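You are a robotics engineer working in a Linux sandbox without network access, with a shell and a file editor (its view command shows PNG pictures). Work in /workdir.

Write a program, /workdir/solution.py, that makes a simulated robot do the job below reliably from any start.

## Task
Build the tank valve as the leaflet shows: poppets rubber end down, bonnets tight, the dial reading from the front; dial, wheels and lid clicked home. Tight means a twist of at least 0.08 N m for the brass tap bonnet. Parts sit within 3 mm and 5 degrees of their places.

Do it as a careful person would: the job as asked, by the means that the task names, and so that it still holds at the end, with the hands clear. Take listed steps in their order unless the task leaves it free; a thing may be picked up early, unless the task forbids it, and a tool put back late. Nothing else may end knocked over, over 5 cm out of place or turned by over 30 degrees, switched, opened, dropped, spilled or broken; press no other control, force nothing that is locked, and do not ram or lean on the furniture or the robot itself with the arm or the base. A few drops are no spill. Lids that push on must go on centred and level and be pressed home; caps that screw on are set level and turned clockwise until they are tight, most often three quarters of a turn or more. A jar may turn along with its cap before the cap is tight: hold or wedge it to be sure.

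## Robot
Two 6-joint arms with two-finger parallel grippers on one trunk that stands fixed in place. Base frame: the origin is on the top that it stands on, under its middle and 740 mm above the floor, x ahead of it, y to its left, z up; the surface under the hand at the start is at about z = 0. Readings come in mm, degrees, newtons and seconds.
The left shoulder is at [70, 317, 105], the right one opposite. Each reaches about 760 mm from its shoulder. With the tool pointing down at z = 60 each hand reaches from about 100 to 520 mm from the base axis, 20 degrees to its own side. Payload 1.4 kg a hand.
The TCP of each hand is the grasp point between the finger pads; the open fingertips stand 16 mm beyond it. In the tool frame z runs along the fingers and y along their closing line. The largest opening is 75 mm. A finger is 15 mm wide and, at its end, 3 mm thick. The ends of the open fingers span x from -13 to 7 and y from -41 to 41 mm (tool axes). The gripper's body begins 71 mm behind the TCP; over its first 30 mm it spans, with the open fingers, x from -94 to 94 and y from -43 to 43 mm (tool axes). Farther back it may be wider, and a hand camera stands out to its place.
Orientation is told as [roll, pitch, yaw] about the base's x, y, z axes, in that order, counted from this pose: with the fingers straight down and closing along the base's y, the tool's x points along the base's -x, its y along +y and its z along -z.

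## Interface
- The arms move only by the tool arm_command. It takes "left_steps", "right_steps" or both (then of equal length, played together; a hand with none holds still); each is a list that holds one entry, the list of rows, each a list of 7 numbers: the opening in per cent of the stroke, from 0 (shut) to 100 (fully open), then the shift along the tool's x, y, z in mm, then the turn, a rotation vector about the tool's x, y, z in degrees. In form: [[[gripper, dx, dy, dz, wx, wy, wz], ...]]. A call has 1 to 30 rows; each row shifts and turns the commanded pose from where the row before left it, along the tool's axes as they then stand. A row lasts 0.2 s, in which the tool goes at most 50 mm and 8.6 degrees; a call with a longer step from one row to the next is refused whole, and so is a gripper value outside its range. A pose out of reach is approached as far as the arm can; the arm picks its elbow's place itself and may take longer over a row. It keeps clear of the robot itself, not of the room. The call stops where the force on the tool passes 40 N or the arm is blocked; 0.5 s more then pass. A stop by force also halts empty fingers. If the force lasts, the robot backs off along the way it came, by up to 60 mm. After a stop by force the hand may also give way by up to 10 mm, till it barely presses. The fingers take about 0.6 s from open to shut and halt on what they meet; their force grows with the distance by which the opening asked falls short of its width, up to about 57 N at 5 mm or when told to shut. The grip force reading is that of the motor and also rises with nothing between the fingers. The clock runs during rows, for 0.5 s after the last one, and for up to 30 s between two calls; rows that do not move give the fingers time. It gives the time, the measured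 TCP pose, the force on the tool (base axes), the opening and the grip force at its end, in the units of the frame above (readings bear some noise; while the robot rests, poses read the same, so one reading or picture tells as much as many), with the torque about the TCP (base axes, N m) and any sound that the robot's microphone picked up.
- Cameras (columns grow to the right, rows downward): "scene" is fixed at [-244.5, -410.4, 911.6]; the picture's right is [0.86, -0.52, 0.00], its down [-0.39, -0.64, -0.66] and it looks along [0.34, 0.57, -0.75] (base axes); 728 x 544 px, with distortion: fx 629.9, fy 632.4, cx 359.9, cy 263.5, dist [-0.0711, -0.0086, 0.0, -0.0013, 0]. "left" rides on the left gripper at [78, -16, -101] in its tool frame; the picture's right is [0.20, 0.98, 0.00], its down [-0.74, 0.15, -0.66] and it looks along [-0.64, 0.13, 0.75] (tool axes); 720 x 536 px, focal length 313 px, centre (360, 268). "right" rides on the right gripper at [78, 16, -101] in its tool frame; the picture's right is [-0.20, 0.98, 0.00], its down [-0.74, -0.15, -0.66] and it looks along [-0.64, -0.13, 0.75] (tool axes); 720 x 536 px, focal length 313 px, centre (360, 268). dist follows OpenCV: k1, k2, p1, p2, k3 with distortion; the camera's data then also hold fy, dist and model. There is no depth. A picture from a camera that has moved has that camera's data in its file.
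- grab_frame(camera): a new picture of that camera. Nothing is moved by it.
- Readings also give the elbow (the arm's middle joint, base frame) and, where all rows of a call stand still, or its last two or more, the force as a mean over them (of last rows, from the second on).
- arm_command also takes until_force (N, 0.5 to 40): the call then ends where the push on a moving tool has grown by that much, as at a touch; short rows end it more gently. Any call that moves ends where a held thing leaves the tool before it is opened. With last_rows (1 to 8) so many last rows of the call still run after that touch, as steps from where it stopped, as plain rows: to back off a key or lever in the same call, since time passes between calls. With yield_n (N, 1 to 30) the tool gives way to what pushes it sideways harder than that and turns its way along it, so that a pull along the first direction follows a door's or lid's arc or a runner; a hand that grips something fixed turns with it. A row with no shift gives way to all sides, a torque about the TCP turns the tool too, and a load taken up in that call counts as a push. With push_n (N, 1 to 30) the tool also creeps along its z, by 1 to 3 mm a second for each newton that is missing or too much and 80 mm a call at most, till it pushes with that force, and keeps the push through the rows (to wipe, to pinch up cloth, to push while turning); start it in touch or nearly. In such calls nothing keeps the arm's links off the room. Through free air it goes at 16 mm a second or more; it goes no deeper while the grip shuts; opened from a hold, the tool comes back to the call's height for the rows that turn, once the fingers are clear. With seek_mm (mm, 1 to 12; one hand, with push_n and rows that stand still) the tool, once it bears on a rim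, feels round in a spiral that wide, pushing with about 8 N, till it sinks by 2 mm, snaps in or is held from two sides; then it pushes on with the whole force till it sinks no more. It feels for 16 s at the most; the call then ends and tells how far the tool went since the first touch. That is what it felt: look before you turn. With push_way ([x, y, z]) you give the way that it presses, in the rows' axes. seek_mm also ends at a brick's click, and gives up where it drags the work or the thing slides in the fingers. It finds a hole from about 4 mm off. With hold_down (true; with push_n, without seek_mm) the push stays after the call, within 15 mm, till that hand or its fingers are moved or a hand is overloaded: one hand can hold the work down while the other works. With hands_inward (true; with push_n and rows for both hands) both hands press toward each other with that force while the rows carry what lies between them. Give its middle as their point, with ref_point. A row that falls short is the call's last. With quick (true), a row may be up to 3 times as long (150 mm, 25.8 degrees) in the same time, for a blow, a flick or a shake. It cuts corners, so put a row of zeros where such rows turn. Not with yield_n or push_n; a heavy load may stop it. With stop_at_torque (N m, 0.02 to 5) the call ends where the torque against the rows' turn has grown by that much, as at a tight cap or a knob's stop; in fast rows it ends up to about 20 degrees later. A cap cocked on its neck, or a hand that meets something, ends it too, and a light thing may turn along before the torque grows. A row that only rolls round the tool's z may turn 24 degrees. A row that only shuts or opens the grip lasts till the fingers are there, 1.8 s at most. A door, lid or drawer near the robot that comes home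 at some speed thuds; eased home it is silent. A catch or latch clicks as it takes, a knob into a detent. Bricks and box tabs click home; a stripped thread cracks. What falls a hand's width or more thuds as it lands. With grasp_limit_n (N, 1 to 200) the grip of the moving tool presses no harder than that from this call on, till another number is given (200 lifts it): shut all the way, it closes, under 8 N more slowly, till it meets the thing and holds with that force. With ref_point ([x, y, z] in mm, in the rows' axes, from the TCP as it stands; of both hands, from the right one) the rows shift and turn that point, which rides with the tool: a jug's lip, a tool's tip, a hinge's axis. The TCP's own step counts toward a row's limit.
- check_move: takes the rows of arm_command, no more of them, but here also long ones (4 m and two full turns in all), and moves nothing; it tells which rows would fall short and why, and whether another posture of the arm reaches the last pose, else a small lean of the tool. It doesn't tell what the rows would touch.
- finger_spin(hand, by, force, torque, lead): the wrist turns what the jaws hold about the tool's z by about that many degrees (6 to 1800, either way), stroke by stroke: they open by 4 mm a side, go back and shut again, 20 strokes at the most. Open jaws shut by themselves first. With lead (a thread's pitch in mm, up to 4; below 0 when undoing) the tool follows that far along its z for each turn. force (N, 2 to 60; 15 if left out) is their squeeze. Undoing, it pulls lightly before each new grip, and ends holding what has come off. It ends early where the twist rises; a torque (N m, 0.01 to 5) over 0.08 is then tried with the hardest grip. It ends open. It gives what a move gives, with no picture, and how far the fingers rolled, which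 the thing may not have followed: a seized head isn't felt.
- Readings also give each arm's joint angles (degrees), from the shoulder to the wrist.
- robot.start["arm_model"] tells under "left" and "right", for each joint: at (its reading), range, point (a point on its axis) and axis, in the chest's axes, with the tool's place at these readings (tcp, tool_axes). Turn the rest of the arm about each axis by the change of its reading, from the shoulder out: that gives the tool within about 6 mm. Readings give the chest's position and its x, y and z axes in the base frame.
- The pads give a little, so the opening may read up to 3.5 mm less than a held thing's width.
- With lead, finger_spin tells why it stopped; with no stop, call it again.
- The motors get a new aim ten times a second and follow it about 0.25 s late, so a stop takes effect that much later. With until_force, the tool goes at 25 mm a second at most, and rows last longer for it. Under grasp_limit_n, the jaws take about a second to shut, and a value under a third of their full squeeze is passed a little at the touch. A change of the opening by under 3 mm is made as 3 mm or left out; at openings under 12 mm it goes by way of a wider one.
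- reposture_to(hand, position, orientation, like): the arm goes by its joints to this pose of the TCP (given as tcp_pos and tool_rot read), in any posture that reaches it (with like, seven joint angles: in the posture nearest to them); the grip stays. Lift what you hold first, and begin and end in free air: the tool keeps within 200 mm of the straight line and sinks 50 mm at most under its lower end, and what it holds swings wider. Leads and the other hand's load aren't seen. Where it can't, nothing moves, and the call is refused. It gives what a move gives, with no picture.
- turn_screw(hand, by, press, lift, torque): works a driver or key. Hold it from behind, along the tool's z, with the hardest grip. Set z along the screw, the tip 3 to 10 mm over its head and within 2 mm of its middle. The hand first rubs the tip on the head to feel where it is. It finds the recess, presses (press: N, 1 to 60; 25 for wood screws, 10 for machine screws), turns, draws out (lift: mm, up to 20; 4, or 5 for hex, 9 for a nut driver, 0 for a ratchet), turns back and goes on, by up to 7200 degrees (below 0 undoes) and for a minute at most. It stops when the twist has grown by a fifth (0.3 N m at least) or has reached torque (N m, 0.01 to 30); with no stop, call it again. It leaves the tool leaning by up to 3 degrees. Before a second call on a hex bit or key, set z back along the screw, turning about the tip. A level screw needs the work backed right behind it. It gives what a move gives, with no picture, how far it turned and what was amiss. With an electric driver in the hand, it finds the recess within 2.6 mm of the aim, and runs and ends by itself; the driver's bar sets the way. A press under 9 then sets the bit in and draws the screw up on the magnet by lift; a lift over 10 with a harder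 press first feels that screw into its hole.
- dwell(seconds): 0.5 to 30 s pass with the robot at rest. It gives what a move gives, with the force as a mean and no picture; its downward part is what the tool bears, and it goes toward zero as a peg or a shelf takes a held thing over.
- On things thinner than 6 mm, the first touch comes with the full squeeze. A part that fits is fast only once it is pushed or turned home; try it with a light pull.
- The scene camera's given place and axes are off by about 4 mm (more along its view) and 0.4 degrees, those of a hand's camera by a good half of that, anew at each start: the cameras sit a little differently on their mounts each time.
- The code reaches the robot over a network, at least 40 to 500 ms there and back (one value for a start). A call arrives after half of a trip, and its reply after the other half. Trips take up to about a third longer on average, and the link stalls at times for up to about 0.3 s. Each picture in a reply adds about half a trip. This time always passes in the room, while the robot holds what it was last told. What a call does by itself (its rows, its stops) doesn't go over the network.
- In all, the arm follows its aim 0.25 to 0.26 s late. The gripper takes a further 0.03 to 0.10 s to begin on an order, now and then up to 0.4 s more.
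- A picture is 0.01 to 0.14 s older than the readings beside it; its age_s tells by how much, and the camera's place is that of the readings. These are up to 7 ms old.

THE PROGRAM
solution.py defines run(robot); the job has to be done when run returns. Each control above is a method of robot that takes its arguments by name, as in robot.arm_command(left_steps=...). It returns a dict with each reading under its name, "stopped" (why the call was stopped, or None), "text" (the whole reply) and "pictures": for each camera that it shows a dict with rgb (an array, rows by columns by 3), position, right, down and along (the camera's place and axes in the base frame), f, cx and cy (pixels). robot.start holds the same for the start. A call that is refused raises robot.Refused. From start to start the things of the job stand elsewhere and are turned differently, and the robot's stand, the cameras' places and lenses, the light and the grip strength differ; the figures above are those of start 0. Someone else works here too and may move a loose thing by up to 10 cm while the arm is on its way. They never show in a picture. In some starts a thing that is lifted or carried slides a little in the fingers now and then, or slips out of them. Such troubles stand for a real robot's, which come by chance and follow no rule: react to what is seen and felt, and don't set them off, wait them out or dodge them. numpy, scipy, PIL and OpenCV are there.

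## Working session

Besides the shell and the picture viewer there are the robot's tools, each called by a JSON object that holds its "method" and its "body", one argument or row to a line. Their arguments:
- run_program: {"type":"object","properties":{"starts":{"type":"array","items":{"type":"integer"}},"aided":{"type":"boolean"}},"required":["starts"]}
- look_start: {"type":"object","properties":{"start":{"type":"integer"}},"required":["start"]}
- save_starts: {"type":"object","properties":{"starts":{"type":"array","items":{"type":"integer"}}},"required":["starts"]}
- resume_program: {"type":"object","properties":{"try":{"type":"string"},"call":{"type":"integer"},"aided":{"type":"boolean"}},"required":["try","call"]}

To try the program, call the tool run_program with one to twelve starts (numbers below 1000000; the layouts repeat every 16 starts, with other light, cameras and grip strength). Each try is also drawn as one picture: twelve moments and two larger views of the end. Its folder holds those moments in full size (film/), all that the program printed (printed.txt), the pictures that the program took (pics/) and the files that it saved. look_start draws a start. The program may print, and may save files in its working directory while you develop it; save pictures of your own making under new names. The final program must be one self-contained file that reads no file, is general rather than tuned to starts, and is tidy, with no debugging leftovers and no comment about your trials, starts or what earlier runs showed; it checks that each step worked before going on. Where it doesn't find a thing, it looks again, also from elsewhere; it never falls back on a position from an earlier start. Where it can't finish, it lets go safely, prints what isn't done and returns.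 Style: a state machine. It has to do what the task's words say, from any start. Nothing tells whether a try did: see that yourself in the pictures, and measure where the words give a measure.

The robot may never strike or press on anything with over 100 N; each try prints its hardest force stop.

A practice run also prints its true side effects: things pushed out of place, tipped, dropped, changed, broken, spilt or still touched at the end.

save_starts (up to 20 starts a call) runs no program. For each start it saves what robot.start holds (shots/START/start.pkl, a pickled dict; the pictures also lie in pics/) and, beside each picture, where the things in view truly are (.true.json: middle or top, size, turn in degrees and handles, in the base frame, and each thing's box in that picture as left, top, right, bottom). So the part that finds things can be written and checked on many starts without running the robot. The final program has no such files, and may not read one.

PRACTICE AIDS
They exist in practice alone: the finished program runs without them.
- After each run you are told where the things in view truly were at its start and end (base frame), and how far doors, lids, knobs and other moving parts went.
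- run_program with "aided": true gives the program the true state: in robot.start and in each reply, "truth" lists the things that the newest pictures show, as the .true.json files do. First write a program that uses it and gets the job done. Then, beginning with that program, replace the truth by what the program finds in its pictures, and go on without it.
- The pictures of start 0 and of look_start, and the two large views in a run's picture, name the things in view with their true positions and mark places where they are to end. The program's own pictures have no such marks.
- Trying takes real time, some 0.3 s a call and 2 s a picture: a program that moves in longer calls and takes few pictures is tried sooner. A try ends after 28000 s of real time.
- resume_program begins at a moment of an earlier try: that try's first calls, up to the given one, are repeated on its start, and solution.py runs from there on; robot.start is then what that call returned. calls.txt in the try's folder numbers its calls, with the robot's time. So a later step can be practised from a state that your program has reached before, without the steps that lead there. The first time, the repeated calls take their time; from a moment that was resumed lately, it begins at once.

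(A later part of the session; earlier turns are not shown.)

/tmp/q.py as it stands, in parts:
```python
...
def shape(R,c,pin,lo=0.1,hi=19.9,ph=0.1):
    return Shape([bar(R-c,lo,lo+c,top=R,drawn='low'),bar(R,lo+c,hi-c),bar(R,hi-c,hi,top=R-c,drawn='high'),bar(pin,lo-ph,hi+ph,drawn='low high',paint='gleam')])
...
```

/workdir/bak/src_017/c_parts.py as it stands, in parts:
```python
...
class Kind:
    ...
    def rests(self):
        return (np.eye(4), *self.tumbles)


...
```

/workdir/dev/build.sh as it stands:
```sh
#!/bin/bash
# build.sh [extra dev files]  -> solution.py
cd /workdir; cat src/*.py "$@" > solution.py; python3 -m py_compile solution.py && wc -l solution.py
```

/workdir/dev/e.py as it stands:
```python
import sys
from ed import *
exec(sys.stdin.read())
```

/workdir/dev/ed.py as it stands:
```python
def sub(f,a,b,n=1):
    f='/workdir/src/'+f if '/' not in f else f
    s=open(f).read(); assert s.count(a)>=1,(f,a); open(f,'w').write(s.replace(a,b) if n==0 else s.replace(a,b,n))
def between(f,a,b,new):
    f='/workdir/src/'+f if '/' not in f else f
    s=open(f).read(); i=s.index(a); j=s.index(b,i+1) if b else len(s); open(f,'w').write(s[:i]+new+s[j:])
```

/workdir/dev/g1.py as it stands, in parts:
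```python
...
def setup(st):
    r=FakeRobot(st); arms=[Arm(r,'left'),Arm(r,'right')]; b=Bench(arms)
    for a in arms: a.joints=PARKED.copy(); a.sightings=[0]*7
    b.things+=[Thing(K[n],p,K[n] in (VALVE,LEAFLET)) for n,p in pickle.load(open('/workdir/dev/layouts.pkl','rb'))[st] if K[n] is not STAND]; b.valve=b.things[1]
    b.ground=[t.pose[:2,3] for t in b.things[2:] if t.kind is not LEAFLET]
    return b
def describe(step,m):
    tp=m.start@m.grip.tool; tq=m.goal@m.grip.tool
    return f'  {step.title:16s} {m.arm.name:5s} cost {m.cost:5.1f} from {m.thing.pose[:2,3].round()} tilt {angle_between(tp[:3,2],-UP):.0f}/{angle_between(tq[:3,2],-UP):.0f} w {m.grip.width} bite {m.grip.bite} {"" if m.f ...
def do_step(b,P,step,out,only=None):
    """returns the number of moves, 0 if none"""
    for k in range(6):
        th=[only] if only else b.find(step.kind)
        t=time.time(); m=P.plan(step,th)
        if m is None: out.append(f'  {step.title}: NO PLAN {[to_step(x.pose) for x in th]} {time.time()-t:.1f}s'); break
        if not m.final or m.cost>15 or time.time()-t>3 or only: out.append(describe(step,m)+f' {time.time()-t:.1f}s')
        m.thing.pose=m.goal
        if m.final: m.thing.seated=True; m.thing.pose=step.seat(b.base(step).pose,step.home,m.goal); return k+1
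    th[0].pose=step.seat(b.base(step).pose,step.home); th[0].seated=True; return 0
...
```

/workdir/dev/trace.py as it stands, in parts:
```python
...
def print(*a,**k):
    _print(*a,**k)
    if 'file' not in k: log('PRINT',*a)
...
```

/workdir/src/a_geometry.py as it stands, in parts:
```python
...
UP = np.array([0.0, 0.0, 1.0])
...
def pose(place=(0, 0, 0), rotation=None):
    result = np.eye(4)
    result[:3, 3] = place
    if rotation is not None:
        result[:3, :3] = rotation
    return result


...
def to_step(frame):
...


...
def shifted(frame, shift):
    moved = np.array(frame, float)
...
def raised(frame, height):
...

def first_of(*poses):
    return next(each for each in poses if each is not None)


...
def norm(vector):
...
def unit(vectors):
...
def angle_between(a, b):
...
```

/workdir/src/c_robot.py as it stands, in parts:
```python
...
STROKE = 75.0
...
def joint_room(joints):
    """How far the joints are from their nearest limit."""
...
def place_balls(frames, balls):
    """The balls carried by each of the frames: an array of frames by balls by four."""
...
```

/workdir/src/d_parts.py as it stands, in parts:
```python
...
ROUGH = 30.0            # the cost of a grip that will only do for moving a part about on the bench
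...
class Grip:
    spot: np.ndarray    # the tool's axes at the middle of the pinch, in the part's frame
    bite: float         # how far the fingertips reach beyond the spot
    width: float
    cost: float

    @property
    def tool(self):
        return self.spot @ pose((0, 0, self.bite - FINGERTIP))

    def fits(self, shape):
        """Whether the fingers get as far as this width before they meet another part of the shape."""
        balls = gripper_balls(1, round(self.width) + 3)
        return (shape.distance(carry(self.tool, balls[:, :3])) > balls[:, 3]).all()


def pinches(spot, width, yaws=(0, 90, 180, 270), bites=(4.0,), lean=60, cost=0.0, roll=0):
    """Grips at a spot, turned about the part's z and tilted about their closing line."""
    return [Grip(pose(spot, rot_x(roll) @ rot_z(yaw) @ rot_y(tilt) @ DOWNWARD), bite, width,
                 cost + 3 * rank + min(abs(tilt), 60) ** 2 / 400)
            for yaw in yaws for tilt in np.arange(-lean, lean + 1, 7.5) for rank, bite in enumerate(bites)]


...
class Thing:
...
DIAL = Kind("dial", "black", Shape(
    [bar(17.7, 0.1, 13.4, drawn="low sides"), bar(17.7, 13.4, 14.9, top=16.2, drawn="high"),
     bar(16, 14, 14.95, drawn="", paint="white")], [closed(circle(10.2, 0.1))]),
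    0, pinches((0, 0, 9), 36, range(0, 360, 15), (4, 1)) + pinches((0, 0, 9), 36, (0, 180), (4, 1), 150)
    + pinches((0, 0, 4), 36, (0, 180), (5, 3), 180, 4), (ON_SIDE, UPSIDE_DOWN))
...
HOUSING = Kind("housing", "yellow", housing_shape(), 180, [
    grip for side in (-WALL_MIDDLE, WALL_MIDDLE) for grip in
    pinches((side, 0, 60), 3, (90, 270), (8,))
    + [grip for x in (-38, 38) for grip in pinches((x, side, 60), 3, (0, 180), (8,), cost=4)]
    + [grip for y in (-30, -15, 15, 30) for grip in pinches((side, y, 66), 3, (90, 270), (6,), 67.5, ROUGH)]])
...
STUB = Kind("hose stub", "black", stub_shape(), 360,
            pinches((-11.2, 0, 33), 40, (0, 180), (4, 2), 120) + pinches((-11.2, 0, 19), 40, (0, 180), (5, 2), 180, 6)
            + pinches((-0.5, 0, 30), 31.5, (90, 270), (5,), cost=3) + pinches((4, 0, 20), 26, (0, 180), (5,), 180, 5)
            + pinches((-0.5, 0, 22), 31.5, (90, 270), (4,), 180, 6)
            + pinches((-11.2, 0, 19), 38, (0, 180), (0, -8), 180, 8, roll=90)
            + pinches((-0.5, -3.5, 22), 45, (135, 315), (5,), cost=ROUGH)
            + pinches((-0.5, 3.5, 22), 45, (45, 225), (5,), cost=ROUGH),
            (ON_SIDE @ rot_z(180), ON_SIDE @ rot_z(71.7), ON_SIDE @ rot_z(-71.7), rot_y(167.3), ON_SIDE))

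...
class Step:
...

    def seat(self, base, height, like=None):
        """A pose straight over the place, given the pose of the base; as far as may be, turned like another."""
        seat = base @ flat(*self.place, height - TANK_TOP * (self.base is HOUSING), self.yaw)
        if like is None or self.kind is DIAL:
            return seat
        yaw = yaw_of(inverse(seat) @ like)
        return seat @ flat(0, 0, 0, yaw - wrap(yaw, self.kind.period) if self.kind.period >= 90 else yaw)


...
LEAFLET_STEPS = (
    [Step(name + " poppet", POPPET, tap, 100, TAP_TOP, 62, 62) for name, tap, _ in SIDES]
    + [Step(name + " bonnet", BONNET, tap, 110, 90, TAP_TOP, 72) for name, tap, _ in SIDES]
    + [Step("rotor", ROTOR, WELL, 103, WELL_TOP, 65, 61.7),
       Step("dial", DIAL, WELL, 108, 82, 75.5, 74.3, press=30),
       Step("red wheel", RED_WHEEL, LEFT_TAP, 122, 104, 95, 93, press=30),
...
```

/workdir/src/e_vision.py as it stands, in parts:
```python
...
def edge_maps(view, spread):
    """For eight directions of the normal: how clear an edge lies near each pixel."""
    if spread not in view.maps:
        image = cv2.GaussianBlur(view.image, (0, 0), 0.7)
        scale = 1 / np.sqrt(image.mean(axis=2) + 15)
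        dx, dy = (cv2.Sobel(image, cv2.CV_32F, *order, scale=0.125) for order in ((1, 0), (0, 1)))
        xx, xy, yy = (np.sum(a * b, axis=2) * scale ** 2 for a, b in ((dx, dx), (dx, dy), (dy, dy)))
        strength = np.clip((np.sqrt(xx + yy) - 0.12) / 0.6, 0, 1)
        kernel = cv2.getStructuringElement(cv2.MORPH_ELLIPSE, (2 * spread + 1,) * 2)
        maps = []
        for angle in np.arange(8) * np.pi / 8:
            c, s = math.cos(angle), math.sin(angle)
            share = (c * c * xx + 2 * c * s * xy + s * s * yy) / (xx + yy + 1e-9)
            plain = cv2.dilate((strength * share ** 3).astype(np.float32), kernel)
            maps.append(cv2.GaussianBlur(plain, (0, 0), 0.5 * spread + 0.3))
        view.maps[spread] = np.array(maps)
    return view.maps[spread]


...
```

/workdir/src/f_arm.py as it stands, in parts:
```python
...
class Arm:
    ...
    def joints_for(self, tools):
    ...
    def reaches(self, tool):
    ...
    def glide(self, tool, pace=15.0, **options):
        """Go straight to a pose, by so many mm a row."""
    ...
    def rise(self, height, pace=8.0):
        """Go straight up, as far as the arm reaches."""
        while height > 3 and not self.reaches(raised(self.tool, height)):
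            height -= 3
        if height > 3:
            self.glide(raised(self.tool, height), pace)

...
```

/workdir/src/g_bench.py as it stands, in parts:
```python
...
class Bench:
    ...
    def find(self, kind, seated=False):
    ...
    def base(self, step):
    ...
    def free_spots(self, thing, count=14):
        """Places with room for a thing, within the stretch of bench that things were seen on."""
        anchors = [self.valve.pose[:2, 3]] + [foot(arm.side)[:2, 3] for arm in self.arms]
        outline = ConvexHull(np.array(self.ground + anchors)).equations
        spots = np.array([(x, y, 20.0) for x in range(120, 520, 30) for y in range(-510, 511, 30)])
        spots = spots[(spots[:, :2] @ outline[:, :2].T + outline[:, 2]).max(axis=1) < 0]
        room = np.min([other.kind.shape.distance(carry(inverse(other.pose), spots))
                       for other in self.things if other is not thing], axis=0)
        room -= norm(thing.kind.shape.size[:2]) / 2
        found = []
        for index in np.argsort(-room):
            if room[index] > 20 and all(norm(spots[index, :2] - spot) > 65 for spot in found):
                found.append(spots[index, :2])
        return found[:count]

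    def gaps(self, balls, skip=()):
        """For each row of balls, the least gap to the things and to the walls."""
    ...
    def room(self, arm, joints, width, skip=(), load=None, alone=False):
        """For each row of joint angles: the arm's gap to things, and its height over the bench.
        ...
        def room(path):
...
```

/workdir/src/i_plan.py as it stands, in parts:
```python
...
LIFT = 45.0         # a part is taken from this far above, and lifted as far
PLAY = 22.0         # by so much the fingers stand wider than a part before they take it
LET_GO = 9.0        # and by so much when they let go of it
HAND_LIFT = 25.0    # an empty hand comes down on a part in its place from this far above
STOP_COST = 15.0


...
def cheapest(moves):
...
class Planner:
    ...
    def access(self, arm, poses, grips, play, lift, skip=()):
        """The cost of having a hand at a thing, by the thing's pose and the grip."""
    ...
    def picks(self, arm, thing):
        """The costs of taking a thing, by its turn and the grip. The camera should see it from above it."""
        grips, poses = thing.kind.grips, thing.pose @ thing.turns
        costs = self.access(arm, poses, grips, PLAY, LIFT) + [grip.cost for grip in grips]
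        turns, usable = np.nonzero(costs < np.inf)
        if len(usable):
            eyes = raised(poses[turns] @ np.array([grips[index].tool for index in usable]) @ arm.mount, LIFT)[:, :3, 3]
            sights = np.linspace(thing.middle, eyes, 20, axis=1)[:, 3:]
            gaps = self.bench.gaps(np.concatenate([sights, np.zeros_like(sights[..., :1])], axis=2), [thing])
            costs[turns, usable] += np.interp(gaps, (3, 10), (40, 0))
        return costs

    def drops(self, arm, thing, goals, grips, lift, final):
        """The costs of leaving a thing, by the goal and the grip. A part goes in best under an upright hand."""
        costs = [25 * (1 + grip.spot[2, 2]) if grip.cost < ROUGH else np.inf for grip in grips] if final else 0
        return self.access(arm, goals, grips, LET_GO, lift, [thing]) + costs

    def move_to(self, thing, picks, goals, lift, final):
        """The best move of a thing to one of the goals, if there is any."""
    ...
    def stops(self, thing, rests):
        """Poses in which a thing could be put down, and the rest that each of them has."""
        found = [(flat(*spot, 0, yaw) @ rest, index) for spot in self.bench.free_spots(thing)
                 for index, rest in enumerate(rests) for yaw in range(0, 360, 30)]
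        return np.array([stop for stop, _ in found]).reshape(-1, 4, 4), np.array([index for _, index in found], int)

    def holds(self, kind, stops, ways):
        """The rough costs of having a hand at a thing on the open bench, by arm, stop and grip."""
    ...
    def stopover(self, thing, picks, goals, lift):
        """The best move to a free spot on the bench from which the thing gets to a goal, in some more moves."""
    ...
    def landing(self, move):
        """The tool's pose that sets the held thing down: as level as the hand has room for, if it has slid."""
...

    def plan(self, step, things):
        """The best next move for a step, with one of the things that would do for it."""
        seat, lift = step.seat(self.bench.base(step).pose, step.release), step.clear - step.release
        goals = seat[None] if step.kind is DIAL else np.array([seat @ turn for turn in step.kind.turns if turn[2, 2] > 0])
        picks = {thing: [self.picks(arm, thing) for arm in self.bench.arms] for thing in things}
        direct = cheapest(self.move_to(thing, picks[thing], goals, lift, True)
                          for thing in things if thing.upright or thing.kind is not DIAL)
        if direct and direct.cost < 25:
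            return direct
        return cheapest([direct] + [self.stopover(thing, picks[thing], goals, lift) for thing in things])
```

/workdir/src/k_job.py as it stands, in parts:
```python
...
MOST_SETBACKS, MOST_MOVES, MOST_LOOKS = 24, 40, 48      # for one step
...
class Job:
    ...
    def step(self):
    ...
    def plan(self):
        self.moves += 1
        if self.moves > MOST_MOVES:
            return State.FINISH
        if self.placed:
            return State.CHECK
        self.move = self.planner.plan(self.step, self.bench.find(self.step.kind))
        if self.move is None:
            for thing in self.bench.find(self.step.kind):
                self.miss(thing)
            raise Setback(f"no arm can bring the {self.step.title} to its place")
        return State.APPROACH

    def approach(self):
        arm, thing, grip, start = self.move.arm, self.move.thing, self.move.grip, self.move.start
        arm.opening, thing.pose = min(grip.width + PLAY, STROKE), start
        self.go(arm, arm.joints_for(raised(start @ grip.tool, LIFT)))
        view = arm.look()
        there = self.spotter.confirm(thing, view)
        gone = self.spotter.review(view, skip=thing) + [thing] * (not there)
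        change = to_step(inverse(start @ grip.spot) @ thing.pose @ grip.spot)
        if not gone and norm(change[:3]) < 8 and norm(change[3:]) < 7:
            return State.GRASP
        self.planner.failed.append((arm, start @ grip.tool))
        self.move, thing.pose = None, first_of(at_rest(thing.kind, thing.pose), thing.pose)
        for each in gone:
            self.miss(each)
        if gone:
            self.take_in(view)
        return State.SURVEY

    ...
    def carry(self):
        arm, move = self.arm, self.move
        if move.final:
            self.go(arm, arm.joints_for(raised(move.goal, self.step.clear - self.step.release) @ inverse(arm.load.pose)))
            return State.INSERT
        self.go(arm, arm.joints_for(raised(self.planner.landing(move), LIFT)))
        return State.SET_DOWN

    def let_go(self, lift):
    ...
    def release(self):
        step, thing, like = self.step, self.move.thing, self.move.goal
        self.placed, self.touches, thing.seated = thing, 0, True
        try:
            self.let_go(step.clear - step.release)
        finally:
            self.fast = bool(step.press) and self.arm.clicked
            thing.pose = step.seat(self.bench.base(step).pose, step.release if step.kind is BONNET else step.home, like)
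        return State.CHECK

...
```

```bash
cd /workdir; python3 dev/e.py <<'E'
sub('d_parts.py','''            + pinches((-0.5, -3.5, 22), 45, (135, 315), (5,), cost=ROUGH)
            + pinches((-0.5, 3.5, 22), 45, (45, 225), (5,), cost=ROUGH),
''','''            + [grip for roll in (-32, 32) for grip in pinches((8, 0, 20), 26, (0, 180), cost=ROUGH, roll=roll)],
''')
sub('i_plan.py','''PLAY = 22.0         # by so much the fingers stand wider than a part before they take it
LET_GO = 9.0        # and by so much when they let go of it
''','''PLAY = 22.0         # by so much the fingers stand wider than a part before they take it
LET_GO = 9.0        # and by so much when they let go of it, or where there is no room for more
''')
sub('i_plan.py','''STOP_COST = 15.0
''','''STOP_COST, NARROW_COST = 15.0, 20.0
''')
sub('i_plan.py','''        costs = self.access(arm, poses, grips, PLAY, LIFT) + [grip.cost for grip in grips]
''','''        costs = self.access(arm, poses, grips, PLAY, LIFT)
        if costs.min() > NARROW_COST:
            costs = np.minimum(costs, self.access(arm, poses, grips, LET_GO, LIFT) + NARROW_COST)
        costs += [grip.cost for grip in grips]
''')
sub('i_plan.py','''    def drops(self, arm, thing, goals, grips, lift, final):
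''','''    def opening(self, move):
        """How wide the fingers are to stand before they take the thing."""
        wide, narrow = (self.access(move.arm, move.start[None], [move.grip], play, LIFT) for play in (PLAY, LET_GO))
        return min(move.grip.width + (LET_GO if narrow + NARROW_COST < wide else PLAY), STROKE)

    def drops(self, arm, thing, goals, grips, lift, final):
''')
between('i_plan.py','''    def plan(self, step, things):''',None,'''    def rescue(self, step, later_steps):
        """A move that brings a part for a later step out of a place where this step would shut it in."""
        placed = Thing(step.kind, step.seat(self.bench.base(step).pose, step.home), True)
        for later in later_steps:
            for thing in self.bench.find(later.kind):
                picks = [self.picks(arm, thing) for arm in self.bench.arms]
                self.bench.things.append(placed)
                shut_in = np.min([self.picks(arm, thing) for arm in self.bench.arms]) > np.min(picks) + ROUGH
                self.bench.things.pop()
                move = shut_in and self.stopover(thing, picks, later.goals(placed.pose), later.lift)
                if move:
                    return move
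        return None

    def plan(self, step, things):
        """The best next move for a step, with one of the things that would do for it."""
        goals = step.goals(self.bench.base(step).pose)
        picks = {thing: [self.picks(arm, thing) for arm in self.bench.arms] for thing in things}
        direct = cheapest(self.move_to(thing, picks[thing], goals, step.lift, True)
                          for thing in things if thing.upright or thing.kind is not DIAL)
        if direct and direct.cost < 25:
            return direct
        return cheapest([direct] + [self.stopover(thing, picks[thing], goals, step.lift) for thing in things])
''')
sub('d_parts.py','''    def seat(self, base, height, like=None):
''','''    @property
    def lift(self):
        return self.clear - self.release

    def goals(self, base):
        """The poses in which the part may be let go, given the pose of the base."""
        turns = self.kind.turns[:1] if self.kind is DIAL else self.kind.turns
        return self.seat(base, self.release) @ turns[turns[:, 2, 2] > 0]

    def seat(self, base, height, like=None):
''')
sub('k_job.py','''        self.move = self.planner.plan(self.step, self.bench.find(self.step.kind))
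''','''        early = self.step.kind is HOUSING and self.moves < MOST_MOVES / 3
        self.move = (early and self.planner.rescue(self.step, self.steps[1:])
                     or self.planner.plan(self.step, self.bench.find(self.step.kind)))
''')
sub('k_job.py','''min(grip.width + PLAY, STROKE), start''','''self.planner.opening(self.move), start''')
sub('k_job.py','''raised(move.goal, self.step.clear - self.step.release)''','''raised(move.goal, self.step.lift)''')
sub('k_job.py','''self.let_go(step.clear - step.release)''','''self.let_go(step.lift)''')
E
python3 - <<'E'
import re
s=open('/workdir/dev/g1.py').read()
s=s.replace("t=time.time(); m=P.plan(step,th)","t=time.time(); m=step.kind is HOUSING and not only and P.rescue(step,LEAFLET_STEPS[9:]) or P.plan(step,th)")
s=s.replace("{step.title:16s} {m.arm","{step.title:16s} {m.thing.kind.name[:7]} {m.arm").replace("range(6)","range(8)")
open('/workdir/dev/g1.py','w').write(s)
E
cd dev; time OMP_NUM_THREADS=1 python3 g1.py
```

```text
== 0 valve [315.52 250.52   0.     0.     0.     0.15]
  left bonnet      bonnet left  cost  34.3 from [228. 584.] tilt 37/52 w 25 bite 4  0.6s
  right bonnet     bonnet left  cost  68.1 from [255. 500.] tilt 0/0 w 25 bite 4 RELAY [136. 510.  11.] 90>90 0.3s
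  right bonnet     bonnet left  cost  33.9 from [136. 510.] tilt 45/45 w 25 bite 4  0.5s
== 1 valve [ 315.61 -299.29    0.      0.      0.     -0.12]
  right bonnet     bonnet right cost  36.2 from [202.  26.] tilt 38/52 w 25 bite 4  0.5s
  green wheel      green w right cost  16.3 from [382. 188.] tilt 30/30 w 33 bite 1  0.3s
  right hose stub  hose st right cost  24.7 from [ 199. -747.] tilt 15/15 w 40 bite 4 RELAY [210.  60.   0.] 0>0 0.4s
== 2 valve [315.8  -98.87   0.     0.     0.     0.01]
  left poppet      poppet right cost   5.4 from [171. -82.] tilt 0/0 w 12 bite 4  3.3s
== 3 valve [315.5  -98.95   0.     0.     0.    -0.06]
  left poppet      poppet right cost   5.3 from [192. -69.] tilt 0/0 w 12 bite 4  3.1s
  right bonnet     bonnet left  cost  57.9 from [157. 269.] tilt 38/52 w 25 bite 4  0.4s
== 4 valve [314.88 -99.95   0.     0.     0.     0.02]
  right bonnet     bonnet left  cost  34.8 from [327. 212.] tilt 45/45 w 25 bite 4  0.4s
== 5 valve [ 315.93 -301.22    0.      0.      0.      0.12]
  right bonnet     bonnet right cost  68.1 from [182.  26.] tilt 0/0 w 25 bite 4 RELAY [106.  98.  11.] 90>90 0.4s
  right bonnet     bonnet right cost  34.5 from [106.  98.] tilt 45/45 w 25 bite 4  0.5s
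== 6 valve [ 314.81 -199.31    0.      0.      0.     -0.06]
  right bonnet     bonnet left  cost  51.5 from [280. 169.] tilt 52/38 w 25 bite 1 RELAY [120.  30.   0.] 90>0 0.4s
  right hose stub  hose st right cost  15.7 from [ 243. -303.] tilt 0/0 w 26 bite 5  0.1s
  lid              lid left  cost  21.7 from [556. 137.] tilt 38/38 w 37 bite 5  0.1s
== 7 valve [315.49 -99.42   0.     0.     0.    -0.09]
  right bonnet     bonnet left  cost  35.3 from [233. 238.] tilt 45/45 w 25 bite 4  0.5s
== 8 valve [315.47  -0.49   0.     0.     0.     0.05]
  right bonnet     bonnet left  cost  45.8 from [157. 410.] tilt 38/52 w 25 bite 4  0.5s
== 9 valve [314.97  -0.69   0.     0.     0.    -0.04]
  right bonnet     bonnet left  cost  43.0 from [244. 238.] tilt 37/52 w 25 bite 4  0.5s
  right hose stub  hose st right cost  15.1 from [ 421. -388.] tilt 30/30 w 31.5 bite 5  0.1s
== 10 valve [500.69 -84.69   0.     0.     0.    90.04]
  right bonnet     bonnet left  cost  70.5 from [ 122. -154.] tilt 8/8 w 25 bite 4 RELAY [390. 106.  11.] 90>90 0.3s
  right bonnet     bonnet right cost  33.2 from [390. 106.] tilt 45/45 w 25 bite 4  0.3s
  housing          hose st right cost  56.6 from [ 615. -125.] tilt 38/38 w 40 bite 4 RELAY [ 240. -210.    0.] 0>0 0.4s
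  housing: NO PLAN [array([753.,  14.,   0.,   0.,   0., -81.])] 1.1s
  right hose stub: NO PLAN [array([ 750., -116.,    0.,   -0.,   -0., -120.])] 0.2s
== 11 valve [315.43   0.21   0.     0.     0.     0.02]
  right bonnet     bonnet left  cost  69.6 from [235. 298.] tilt 8/8 w 25 bite 4 RELAY [316. 180.  11.] 90>90 0.3s
  right bonnet     bonnet right cost  33.8 from [316. 180.] tilt 38/52 w 25 bite 4  0.4s
== 12 valve [ 316.32 -100.4     0.      0.      0.     -0.21]
  left bonnet      bonnet right cost  38.4 from [162.  97.] tilt 52/37 w 25 bite 1  0.8s
  right bonnet     bonnet left  cost  70.2 from [358. 174.] tilt 0/0 w 25 bite 4 RELAY [308. 284.  11.] 90>90 0.4s
  right bonnet     bonnet left  cost  36.3 from [308. 284.] tilt 38/52 w 25 bite 4  0.5s
  right hose stub  hose st right cost  53.8 from [ 148. -333.] tilt 15/15 w 31.5 bite 5 RELAY [ 300. -450.    0.] 0>0 0.3s
== 13 valve [314.61   0.36   0.     0.     0.    -0.05]
  right bonnet     bonnet left  cost  69.5 from [145. 350.] tilt 30/60 w 25 bite 4  0.3s
== 14 valve [ 315.51 -200.65    0.      0.      0.      0.06]
  right bonnet     bonnet left  cost  43.9 from [379. 228.] tilt 38/52 w 25 bite 4  0.5s
  red wheel        red whe left  cost  21.8 from [341. -84.] tilt 30/30 w 33 bite 1  0.3s
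  right hose stub  hose st right cost  21.0 from [ 267. -313.] tilt 0/0 w 40 bite 4 RELAY [ 270. -510.    0.] 0>0 0.4s
  lid              lid right cost  21.4 from [480. 112.] tilt 38/38 w 37 bite 5  0.2s
== 15 valve [315.7  -98.77   0.     0.     0.    -0.02]
  left bonnet      bonnet left  cost  32.8 from [295.  64.] tilt 45/45 w 25 bite 4  0.9s
  right bonnet     bonnet left  cost  34.7 from [273. 176.] tilt 45/45 w 25 bite 4  0.5s
real	1m5.412s
user	2m4.991s
sys	0m2.660s
```

```bash
cd /workdir; cat > dev/g5.py <<'E'
from g1 import *
b=setup(10); P=Planner(b); out=[]
for step in LEAFLET_STEPS[:8]: do_step(b,P,step,out)
m=P.rescue(LEAFLET_STEPS[8],LEAFLET_STEPS[9:]); m.thing.pose=m.goal
pickle.dump([(t.kind.name,t.pose,t.seated) for t in b.things],open('/tmp/l10.pkl','wb'))
near,far=b.find(STUB); H=b.find(HOUSING)[0]
for t in (far,H):
    print(t.kind.name,[(a.name,np.isfinite(p).sum(),p.min()) for a in b.arms for p in [P.picks(a,t)]],b.free_spots(t))
arm=b.arms[1]
for g in STUB.grips:
    if g.cost>=ROUGH:
        tool=far.pose@g.tool; j=arm.joints_for([raised(tool,h) for h in (0,13,45)])
        if joint_room(j)[0]>0: print(round(angle_between(tool[:3,2],-UP)),tool[2,1],joint_room(j).round(),b.room(arm,j[np.isfinite(j[:,1])],35,(),alone=True))
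stops,ways=P.stops(H,HOUSING.rests[:1])
if len(stops):
  h=P.holds(HOUSING,stops,ways); pk=np.min([P.picks(a,H) for a in b.arms],axis=1)
  print(np.isfinite(h).sum(), np.isfinite(h+pk[:,None]).sum(axis=(1,2)))
  for i in np.flatnonzero(np.isfinite(h+pk[:,None]).any(axis=(0,2))): print(to_step(stops[i]).round(), (h+pk[:,None])[:,i].min(), P.move_to(H,[P.picks(a,H) for a in b.arms],stops[i:i+1],LIFT,False) is not None)
E
cd dev; OMP_NUM_THREADS=1 python3 g5.py
```

```text
hose stub [('left', np.int64(0), np.float64(inf)), ('right', np.int64(0), np.float64(inf))] [array([180., -60.]), array([ 210., -330.]), array([240., -90.]), array([120., -90.]), array([270., -30.]), array([150.,   0.]), array([330.,  30.]), array([ 300., -120.]), array([390.,  90.]), array([ 330., -180.]), array([ 270., -300.]), array([480.,  90.]), array([120.,  60.]), array([ 480., -240.])]
housing [('left', np.int64(2), np.float64(70.14156587796421)), ('right', np.int64(0), np.float64(inf))] []
65 -0.5299192642332049 [34. 33. 29.] (array([ 4.72, -0.95, 12.84]), array([-17.5,  -4.5,  27.5]))
59 -0.5299192642332049 [26. 24. 17.] (array([ 4.72, -0.91, 13.5 ]), array([-0.47, 12.53, 44.53]))
53 -0.5299192642332049 [  9.   2. -90.] (array([ 4.72, -0.83]), array([ 3.8, 16.8]))
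```

```bash
cd /workdir; grep -n "raised(\|\.rise(" src/*.py | grep -v "^src/a_" | cut -c1-190
```

```text
src/f_arm.py:167:        while self.reaches(raised(self.tool, -20)) and self.tool[2, 3] > 0:
src/f_arm.py:169:            if self.glide(raised(self.tool, -20), 4, until_force=8) or self.tool[2, 3] > height - 5:
src/f_arm.py:174:        while height > 3 and not self.reaches(raised(self.tool, height)):
src/f_arm.py:177:            self.glide(raised(self.tool, height), pace)
src/f_arm.py:196:                self.glide(raised(self.tool, -6 - 0.8 * push), 2.5, until_force=push)
src/i_plan.py:45:            room = joint_room(arm.joints_for(raised(tools, height)))
src/i_plan.py:68:                    joints = arm.joints_for(raised(tools[chosen[first[some]]], height))
src/i_plan.py:85:            eyes = raised(poses[turns] @ np.array([grips[index].tool for index in usable]) @ arm.mount, LIFT)[:, :3, 3]
src/i_plan.py:178:            tool = raised(tool, lowest(move.goal) - lowest(tool @ held))
src/i_plan.py:179:            joints = arm.joints_for([tool, raised(tool, LIFT)])
src/i_plan.py:182:        return raised(move.goal @ move.grip.tool, max(0.0, lowest(move.goal) - lowest(move.goal @ move.grip.tool @ held)))
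src/k_job.py:179:        self.go(arm, arm.joints_for(raised(start @ grip.tool, LIFT)))
src/k_job.py:197:        arm.glide(raised(tool, 25))
src/k_job.py:210:        arm.rise(LIFT, 10)
src/k_job.py:232:            self.go(arm, arm.joints_for(raised(move.goal, self.step.lift) @ inverse(arm.load.pose)))
src/k_job.py:234:        self.go(arm, arm.joints_for(raised(self.planner.landing(move), LIFT)))
src/k_job.py:243:        arm.rise(lift)
src/k_job.py:249:        arm.glide(raised(tool, 10), 5, until_force=12)
src/k_job.py:250:        arm.settle(raised(tool, 7), (0, 0, FINGERTIP), 2.0, 1)
src/k_job.py:252:            arm.glide(raised(tool, -5), 2, until_force=force)
src/k_job.py:305:            arm.glide(raised(arm.tool, step.mouth + HOVER - height()), 3)
src/k_job.py:329:        self.go(move.arm, move.arm.joints_for(raised(seat @ move.grip.tool, HAND_LIFT)))
src/k_job.py:346:        self.arm.rise(HAND_LIFT)
src/k_job.py:370:        arm.settle(raised(tool, 6), (0, 0, FINGERTIP), 1.0)
src/k_job.py:371:        arm.glide(raised(tool, -4), 2, until_force=7)
src/k_job.py:434:                arm.rise(self.step.clear - (arm.tool @ arm.load.pose)[2, 3])
src/k_job.py:439:            arm.rise(30)
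```

```bash
cd /workdir; python3 dev/e.py <<'E'
sub('a_geometry.py','''def first_of(''','''def withdrawn(tools, distance):
    """Poses of the tool moved upward, square to the line along which the fingers close."""
    closing = tools[..., :3, 1]
    return shifted(tools, distance * unit(UP - closing * closing[..., 2:]))


def first_of(''')
sub('f_arm.py','''        """Go straight up, as far as the arm reaches."""
        while height > 3 and not self.reaches(raised(self.tool, height)):
            height -= 3
        if height > 3:
            self.glide(raised(self.tool, height), pace)''','''        """Go up, as far as the arm reaches."""
        while height > 3 and not self.reaches(withdrawn(self.tool, height)):
            height -= 3
        if height > 3:
            self.glide(withdrawn(self.tool, height), pace)''')
sub('i_plan.py','arm.joints_for(raised(tools, height))','arm.joints_for(withdrawn(tools, height))')
sub('i_plan.py','raised(tools[chosen[first[some]]], height)','withdrawn(tools[chosen[first[some]]], height)')
sub('i_plan.py','''            eyes = raised(poses[turns] @ np.array([grips[index].tool for index in usable]) @ arm.mount, LIFT)[:, :3, 3]
''','''            tools = poses[turns] @ np.array([grips[index].tool for index in usable])
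            eyes = (withdrawn(tools, LIFT) @ arm.mount)[:, :3, 3]
''')
sub('i_plan.py','[tool, raised(tool, LIFT)]','[tool, withdrawn(tool, LIFT)]')
sub('k_job.py','raised(start @ grip.tool, LIFT)','withdrawn(start @ grip.tool, LIFT)')
sub('k_job.py','arm.glide(raised(tool, 25))','arm.glide(withdrawn(tool, 25))')
sub('k_job.py','raised(self.planner.landing(move), LIFT)','withdrawn(self.planner.landing(move), LIFT)')
sub('d_parts.py','''lean=60, cost=0.0, roll=0):''','''lean=60, cost=0.0, roll=0, step=7.5):''')
sub('d_parts.py','''np.arange(-lean, lean + 1, 7.5)''','''np.arange(-lean, lean + 1, step)''')
sub('d_parts.py','''cost=ROUGH, roll=roll)''','''cost=ROUGH, roll=roll, step=5)''')
sub('g_bench.py','''        room -= norm(thing.kind.shape.size[:2]) / 2
''','''        room -= thing.kind.shape.size[:2].max() / 2
''')
sub('i_plan.py','''        return np.array([stop for stop, _ in found]).reshape(-1, 4, 4), np.array([index for _, index in found], int)
''','''        stops, ways = np.array([stop for stop, _ in found]).reshape(-1, 4, 4), np.array([way for _, way in found], int)
        skin = thing.kind.shape.skin
        clear = self.bench.gaps(place_balls(stops, np.c_[skin, np.ones(len(skin))]), [thing]) > 15
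        return stops[clear], ways[clear]
''')
E
cd dev; time OMP_NUM_THREADS=1 python3 g1.py 10 0
```

```text
== 10 valve [500.69 -84.69   0.     0.     0.    90.04]
  right bonnet     bonnet left  cost  70.5 from [ 122. -154.] tilt 8/8 w 25 bite 4 RELAY [390. 106.  11.] 90>90 0.2s
  right bonnet     bonnet right cost  33.2 from [390. 106.] tilt 45/45 w 25 bite 4  0.3s
  housing          hose st right cost  56.6 from [ 615. -125.] tilt 38/38 w 40 bite 4 RELAY [ 240. -210.    0.] 0>0 0.5s
  housing          housing left  cost 121.1 from [753.  14.] tilt 68/68 w 3 bite 6 RELAY [180. -60.   0.] 0>0 1.4s
  right hose stub  hose st right cost 160.9 from [ 750. -116.] tilt 53/53 w 26 bite 4.0 RELAY [ 240. -210.    0.] 0>0 0.3s
  right hose stub  hose st right cost  40.0 from [ 240. -210.] tilt 0/0 w 40 bite 4 RELAY [ 240. -210.    0.] 0>0 0.4s
  right hose stub  hose st right cost  26.4 from [ 240. -210.] tilt 38/38 w 40 bite 2  0.4s
== 0 valve [315.52 250.52   0.     0.     0.     0.15]
  left bonnet      bonnet left  cost  34.3 from [228. 584.] tilt 37/52 w 25 bite 4  0.6s
  right bonnet     bonnet left  cost  68.1 from [255. 500.] tilt 0/0 w 25 bite 4 RELAY [136. 510.  11.] 90>90 0.3s
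  right bonnet     bonnet left  cost  33.9 from [136. 510.] tilt 45/45 w 25 bite 4  0.5s
real	0m9.910s
user	0m16.886s
sys	0m0.485s
```

```bash
cd /workdir; dev/build.sh dev/trace.py; wc -l solution.py; cat dev/trace.py | head -120; cat dev/brief.sh dev/res.sh
```

```text
2648 solution.py
2648 solution.py


# ---- dev only: tracing ----
import pickle,time,traceback
np.set_printoptions(precision=1, suppress=True, linewidth=250)
LOGF=open('log.txt','w'); T0=time.time(); CALL=[0]; FITS=[]; TRUTH={}; LAST_TRUTH=[]
_print=print
def log(*a): _print('%4.0f c%-3d'%(time.time()-T0,CALL[0]),*a,file=LOGF,flush=True)
KINDS={'tap poppet':POPPET,'brass tap bonnet':BONNET,'gauge magnet rotor':ROTOR,'level dial':DIAL,'red hand wheel':RED_WHEEL,'green hand wheel':GREEN_WHEEL,'yellow valve housing':HOUSING,'vent hose stub':STUB,'clear housing lid':LID,'small drilled block':BLOCK,'tank valve leaflet':LEAFLET}
def thing_of(t):
    k=KINDS[t['name']]; base=flat(*t['centre'][:2],t['foot_top_z'][0],t['yaw']+{DIAL:90,HOUSING:90,LEAFLET:90}.get(k,0))
    if t['tilt']>45: base=base@k.rests[1]
    return Thing(k,base,k is LEAFLET)
def take_truth(r):
    if r.get('truth') is not None:
        LAST_TRUTH[:]=r['truth']
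        for t in r['truth']:
            same=[k for k in TRUTH if k[0]==t['name']]
            near=[k for k in same if norm(np.array(k[1])-t['centre'])<15]
            if not near and len(same)>=(2 if KINDS.get(t['name']) in(POPPET,BONNET,STUB) else 1): near=[min(same,key=lambda k:norm(np.array(k[1])-t['centre']))]
            for k in near: del TRUTH[k]
            TRUTH[t['name'],tuple(t['centre'])]=t
def spy(robot):
    take_truth(robot.start)
    for name in ('arm_command','grab_frame','finger_spin','dwell'):
        def wrapped(f=getattr(robot,name),name=name,**kw):
            CALL[0]+=1
            try: r=f(**kw)
            except Exception as e: log('   REFUSED',name,e); raise
            take_truth(r)
            extra=[l for l in r.get('text','').split('\n') if not l.startswith(('left_','right_','clock','chest','left joints','right joints'))]
            if name!='grab_frame':
                h='left' if 'left_steps' in kw or kw.get('hand')=='left' else 'right'
                o={k:v for k,v in kw.items() if 'steps' not in k and k!='push_way'}
                log('     ',name[:3],h[0],len(kw.get(h+'_steps',[[]])[0]),o or '','t%.0f'%r['clock'],'tcp',r[h+'_tcp_pos'],'F',r[h+'_contact_force'],'w',r[h+'_grip_width'],*(['T',r[h+'_wrist_torque'],'yaw',r[h+'_tool_rot'][2]] if 'stop_at_torque' in kw else []),*[e[:330].replace('; the commanded pose now lies on the row\'s line, as far along as the tool got','') for e in extra])
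            return r
        setattr(robot,name,wrapped)
def wrap_method(cls,name,after):
    f=getattr(cls,name)
    def g(self,*a,**k):
        r=f(self,*a,**k); after(self,r,*a,**k); return r
    setattr(cls,name,g)
LAGS=[]
_send=Arm.send
def send(self,readings,**o):
    r=_send(self,readings,**o)
    if not r: log('           lag mm',(self.reading-readings[-1])[:3,3])
    return r
Arm.send=send
def _look(self,v): v.call=CALL[0]; v.h=self.name; v.width=self.width; v.mount=self.mount; v.truth=list(LAST_TRUTH)
wrap_method(Arm,'look',_look)
def tr(thing,view):
    T=[t for t in view.truth if KINDS.get(t['name']) is thing.kind]; t=min(T,key=lambda t:norm(thing.middle-t['centre']),default=None)
    return ['TRUE',t['centre'],t['tilt'],t['yaw']] if t else []
def report(tag,thing,view,fit,start=None):
    c=carry(fit.pose,thing.kind.shape.middle)
    T=[t for t in view.truth if KINDS.get(t['name']) is thing.kind]; t=min(T,key=lambda t:norm(c-t['centre']),default=None)
    log('  ',tag,thing.kind.name,'q%.2f'%fit.quality,fit.points,'at',c,'tilt %.1f yaw %.1f'%(angle_between(fit.pose[:3,2],UP),yaw_of(fit.pose)),*(['TRUE',t['centre'],t['tilt'],t['yaw']] if t else []))
    FITS.append(dict(call=view.call,h=view.h,tag=tag,kind=thing.kind.name,pose=fit.pose,camera=view.camera,q=fit.quality,width=view.width,mount=view.mount,screens=None))
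def _conf(s,r,thing,view):
    log('   confirm',thing.kind.name,r,'at',thing.middle,'tilt %.0f yaw %.0f'%(angle_between(thing.pose[:3,2],UP),yaw_of(thing.pose)),'doubt %.1f'%thing.doubt,'scores',np.array(sorted(SC)[::-1][:4]).round(2).tolist(),*tr(thing,view)); SC.clear()
    FITS.append(dict(call=view.call,h=view.h,tag='confirm' if r else 'GONE',kind=thing.kind.name,pose=thing.pose,camera=view.camera,q=0,width=view.width,mount=view.mount,things=[(t.kind.name,t.pose,t.seated) for t in s.bench.things if t is not thing]))
SC=[]
wrap_method(Spotter,'score',lambda s,r,*a: SC.append(r))
_cf=Spotter.confirm
Spotter.confirm=lambda s,t,v:(SC.clear(),_cf(s,t,v))[1]
wrap_method(Spotter,'confirm',_conf)
_disc=Spotter.discover
def disc(s,view):
    old=list(s.bench.things); known=[(t.kind.name,t.pose,t.seated) for t in old]; L=_disc(s,view)
    FITS.append(dict(call=view.call,h=view.h,tag='survey',kind=None,pose=None,camera=view.camera,q=0,width=view.width,mount=view.mount,truth=view.truth,things=known,upset=[k.name for k in s.upset],fallen=[k.name for k in s.fallen]))
    for t in s.bench.things:
        if t not in old:
            log('   FOUND in',view.call,t.kind.name,t.middle,'tilt %.0f yaw %.0f'%(angle_between(t.pose[:3,2],UP),yaw_of(t.pose)),'doubt %.1f'%t.doubt,*tr(t,view))
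            FITS.append(dict(call=view.call,h=view.h,tag='found',kind=t.kind.name,pose=t.pose,camera=view.camera,q=0,width=view.width,mount=view.mount))
    log('   view',view.call,'leads',[(l.thing.kind.name,round(float(l.score),2),l.thing.middle.round().tolist()) for l in L],'missing',[k.name for k in s.bench.missing()])
    return L
Spotter.discover=disc
def _ov(s,v): v.call=CALL[0]; v.h='scene'; v.width=0; v.mount=np.eye(4); v.truth=[]
wrap_method(Job,'overview',_ov)
def _seat(s,r,view):
    report('check',s.placed,view,r[0]); log('      off',r[1],'likeness',np.round(s.spotter.likeness(Thing(s.placed.kind,r[0].pose),view),2).tolist() if 0 else '','fast',s.fast)
    FITS[-1]['things']=[(t.kind.name,t.pose,t.seated) for t in s.bench.things if t is not s.placed]
wrap_method(Job,'judge',_seat)
_fv=find_valve
def find_valve(*a):
    f=_fv(*a); log('   valve q %.2f'%f.quality,to_step(f.pose)); return f
def _load(s,r,arm,view,aside): report('load',arm.load.thing,view,r); log('      in hand',to_step(inverse(arm.tool)@r.pose@arm.load.grip.tool),'slide',to_step(inverse(arm.load.pinch)@inverse(arm.tool)@r.pose@inverse(arm.load.taken)@arm.load.pinch))
wrap_method(Eyes,'fit_load',_load)
LASTFIT=[None]
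wrap_method(Eyes,'fit',lambda s,r,*a:LASTFIT.__setitem__(0,r))
def _base(s,r,view): b=s.bench.base(s.steps[0]); report('base',b,view,LASTFIT[0]); log('      base off',to_step(flat(0,0,-75)@inverse(b.pose)@r@flat(0,0,75)))
wrap_method(Job,'see_base',_base)
def _fr(s,r,thing,views,*a):
    pass
wrap_method(Eyes,'fit_resting',_fr)
def _plan(s,m,step,things):
    if m: log('MOVE',step.title,m.arm.name,'cost %.1f'%m.cost,'from',m.thing.middle,'tilt %.0f/%.0f'%tuple(angle_between((p@m.grip.tool)[:3,2],-UP) for p in(m.start,m.goal)),'w',m.grip.width,'bite',m.grip.bite,'final' if m.final else 'RELAY %s tilt %.0f>%.0f'%(m.goal[:3,3],angle_between(m.start[:3,2],UP),angle_between(m.goal[:3,2],UP)))
wrap_method(Planner,'plan',_plan)
def _ss(s,seat): log('      over seat',to_step(inverse(seat)@s.arm.tool@s.arm.load.pose))
wrap_method(Job,'sight_seat',_ss)
for _n in State.__members__:
    if hasattr(Job,_n.lower()):
        def _w(self,*a,f=getattr(Job,_n.lower()),n=_n):
            log(n); snapshot(self,n); return f(self,*a)
        setattr(Job,_n.lower(),_w)
import copy,zlib,base64,os
def snapshot(job,n):
    if n not in ('PLAN','SCREW','INSERT','PRESS','ALIGN','CHECK','RECOVER'): return
    def enc(o,memo):
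        if id(o) in memo: return ('ref',memo[id(o)])
        if o is job.robot: return ('robot',)
        if isinstance(o,Kind): return ('kind',o.name)
        if isinstance(o,Step): return ('step',o.title)
        if isinstance(o,(View,np.random.Generator)): return ('val',None)
        if isinstance(o,(list,tuple,set)): return (type(o).__name__,[enc(x,memo) for x in o])
        if type(o).__name__ in('Job','Arm','Bench','Eyes','Planner','Spotter','Calibration','Search','Move','Load','Thing','Grip','Lead'):
            memo[id(o)]=len(memo); return ('obj',type(o).__name__,memo[id(o)],{k:enc(v,memo) for k,v in vars(o).items() if k!='leads'})
        return ('val',o)
    os.makedirs('states',exist_ok=True); pickle.dump((n,enc(job,{})),open('states/%03d_%s.pkl'%(CALL[0],n),'wb'))
#!/bin/bash
# brief.sh run_dir [from_call] [to_call]
awk -v a=${2:-0} -v b=${3:-9999} '{c=substr($2,2)+0; if (c>=a && c<=b) print}' $1/log.txt | grep -v "lag mm\|${HIDE:-base off\|in hand\|FOUND\| base valve\| base housing}" | sed 's/stopped in row \([0-9]*\) ([a-z]* hand): the force on the tool changed by as much as was asked/STOP\1/; s/{.until_force.: \([0-9.]*\)}/u\1/; s/stops so far: [0-9]*, the hardest at [0-9]* N//; s/{.hand.*1.25}//; s/  */ /g; s/^ *[0-9]* c/c/' | cut -c1-${W:-170}
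#!/bin/bash
# res.sh run_dir call_STATE [extra]: build a solution.py that resumes from that snapshot
cd /workdir; python3 - $1/states/$2.pkl ${2%_*} > v/resume.py <<'P'
import sys,zlib,base64
print("RESUME.update(call=%d,data=%r)"%(int(sys.argv[2]),base64.b64encode(zlib.compress(open(sys.argv[1],'rb').read())).decode()))
P
dev/build.sh dev/trace.py v/resume.py "${@:3}"
```

{"method": "run_program", "body": {
  "starts": [10,26]
}}

```text
start 10: the program ran to its end; ended at 1368 s after 649 calls; force stops 0; side effects: none; picture: runs/023_start10/film.png
truly, at the start (base frame, mm): tap poppet middle [372.0, -285.0, 24.0], turned -28.0 degrees; tap poppet middle [408.0, -304.0, 24.0], turned -28.0 degrees; gauge magnet rotor middle [254.0, -361.0, 10.0], turned -95.0 degrees; yellow valve housing middle [753.0, 14.0, 38.0], turned -171.0 degrees; vent hose stub middle [615.0, -125.0, 19.0], turned -141.0 degrees; vent hose stub middle [750.0, -116.0, 19.0], turned -120.0 degrees; brass tap bonnet middle [221.0, -121.0, 16.0], turned -10.0 degrees; red hand wheel middle [318.0, -23.0, 8.0], turned 99.0 degrees; brass tap bonnet middle [121.0, -170.0, 11.0], turned -95.0 degrees; green hand wheel middle [313.0, -101.0, 8.0], turned 142.0 degrees; level dial middle [109.0, -92.0, 8.0], turned -1.0 degrees; clear housing lid middle [221.0, 137.0, 14.0], turned 46.0 degrees; small drilled block middle [390.0, -294.0, 11.0], turned -28.0 degrees; tank valve leaflet middle [595.0, 227.0, 133.0], turned -4.0 degrees
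truly, at the end (base frame, mm): yellow valve housing middle [753.0, 14.0, 38.0], turned -171.0 degrees; vent hose stub middle [239.0, -211.0, 19.0], turned -180.0 degrees; vent hose stub middle [750.0, -116.0, 19.0], turned -120.0 degrees; brass tap bonnet middle [473.0, -71.0, 88.0], turned 31.0 degrees; red hand wheel middle [473.0, -71.0, 101.0], turned 60.0 degrees; brass tap bonnet middle [527.0, -71.0, 88.0], turned -90.0 degrees; green hand wheel middle [527.0, -71.0, 101.0], turned -91.0 degrees; level dial middle [500.0, -107.0, 82.0], turned 0.0 degrees; clear housing lid middle [221.0, 137.0, 14.0], turned 46.0 degrees; small drilled block middle [390.0, -294.0, 11.0], turned -28.0 degrees
Setback: the fingers did not get down to the bonnet
Setback: no arm can bring the housing to its place
Setback: no arm can bring the housing to its place
Setback: no arm can bring the housing to its place
Setback: no arm can bring the housing to its place
Setback: no arm can bring the housing to its place
Setback: no arm can bring the housing to its place
Setback: no arm can bring the housing to its place
Setback: no arm can bring the housing to its place
Setback: no arm can bring the housing to its place
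Setback: no arm can bring the housing to its place
Setback: no arm can bring the housing to its place
Setback: no arm can bring the housing to its place
Setback: no arm can bring the housing to its place
Setback: no arm can bring the housing to its place
Not done: housing, left hose stub, right hose stub, lid

start 26: the program ran to its end; ended at 1625 s after 728 calls; force stops 0; side effects: none; picture: runs/023_start26/film.png
truly, at the start (base frame, mm): tap poppet middle [372.0, -285.0, 24.0], turned -28.0 degrees; tap poppet middle [408.0, -304.0, 24.0], turned -28.0 degrees; gauge magnet rotor middle [254.0, -361.0, 10.0], turned -95.0 degrees; yellow valve housing middle [753.0, 14.0, 38.0], turned -171.0 degrees; vent hose stub middle [615.0, -125.0, 19.0], turned -141.0 degrees; vent hose stub middle [750.0, -116.0, 19.0], turned -120.0 degrees; brass tap bonnet middle [221.0, -121.0, 16.0], turned -10.0 degrees; red hand wheel middle [318.0, -23.0, 8.0], turned 99.0 degrees; brass tap bonnet middle [121.0, -170.0, 11.0], turned -95.0 degrees; green hand wheel middle [313.0, -101.0, 8.0], turned 142.0 degrees; level dial middle [109.0, -92.0, 8.0], turned -1.0 degrees; clear housing lid middle [221.0, 137.0, 14.0], turned 46.0 degrees; small drilled block middle [390.0, -294.0, 11.0], turned -28.0 degrees; tank valve leaflet middle [595.0, 227.0, 133.0], turned -4.0 degrees
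truly, at the end (base frame, mm): yellow valve housing middle [500.0, -85.0, 78.0], turned 0.0 degrees; vent hose stub middle [423.0, -85.0, 97.0], turned -180.0 degrees; vent hose stub middle [578.0, -84.0, 97.0], turned 0.0 degrees; brass tap bonnet middle [473.0, -71.0, 88.0], turned 30.0 degrees; red hand wheel middle [473.0, -71.0, 101.0], turned 60.0 degrees; green hand wheel middle [527.0, -71.0, 101.0], turned -90.0 degrees; level dial middle [500.0, -107.0, 82.0], turned 0.0 degrees; clear housing lid middle [500.0, -85.0, 123.0], turned 1.0 degrees; small drilled block middle [390.0, -294.0, 11.0], turned -28.0 degrees
Setback: the poppet has slipped out of the fingers
Setback: the fingers did not get down to the bonnet
Setback: no arm can bring the housing to its place
Setback: no arm can bring the housing to its place
Setback: the right arm cannot reach that pose
Setback: the hose stub does not get down to the bench there
The valve is built.
```

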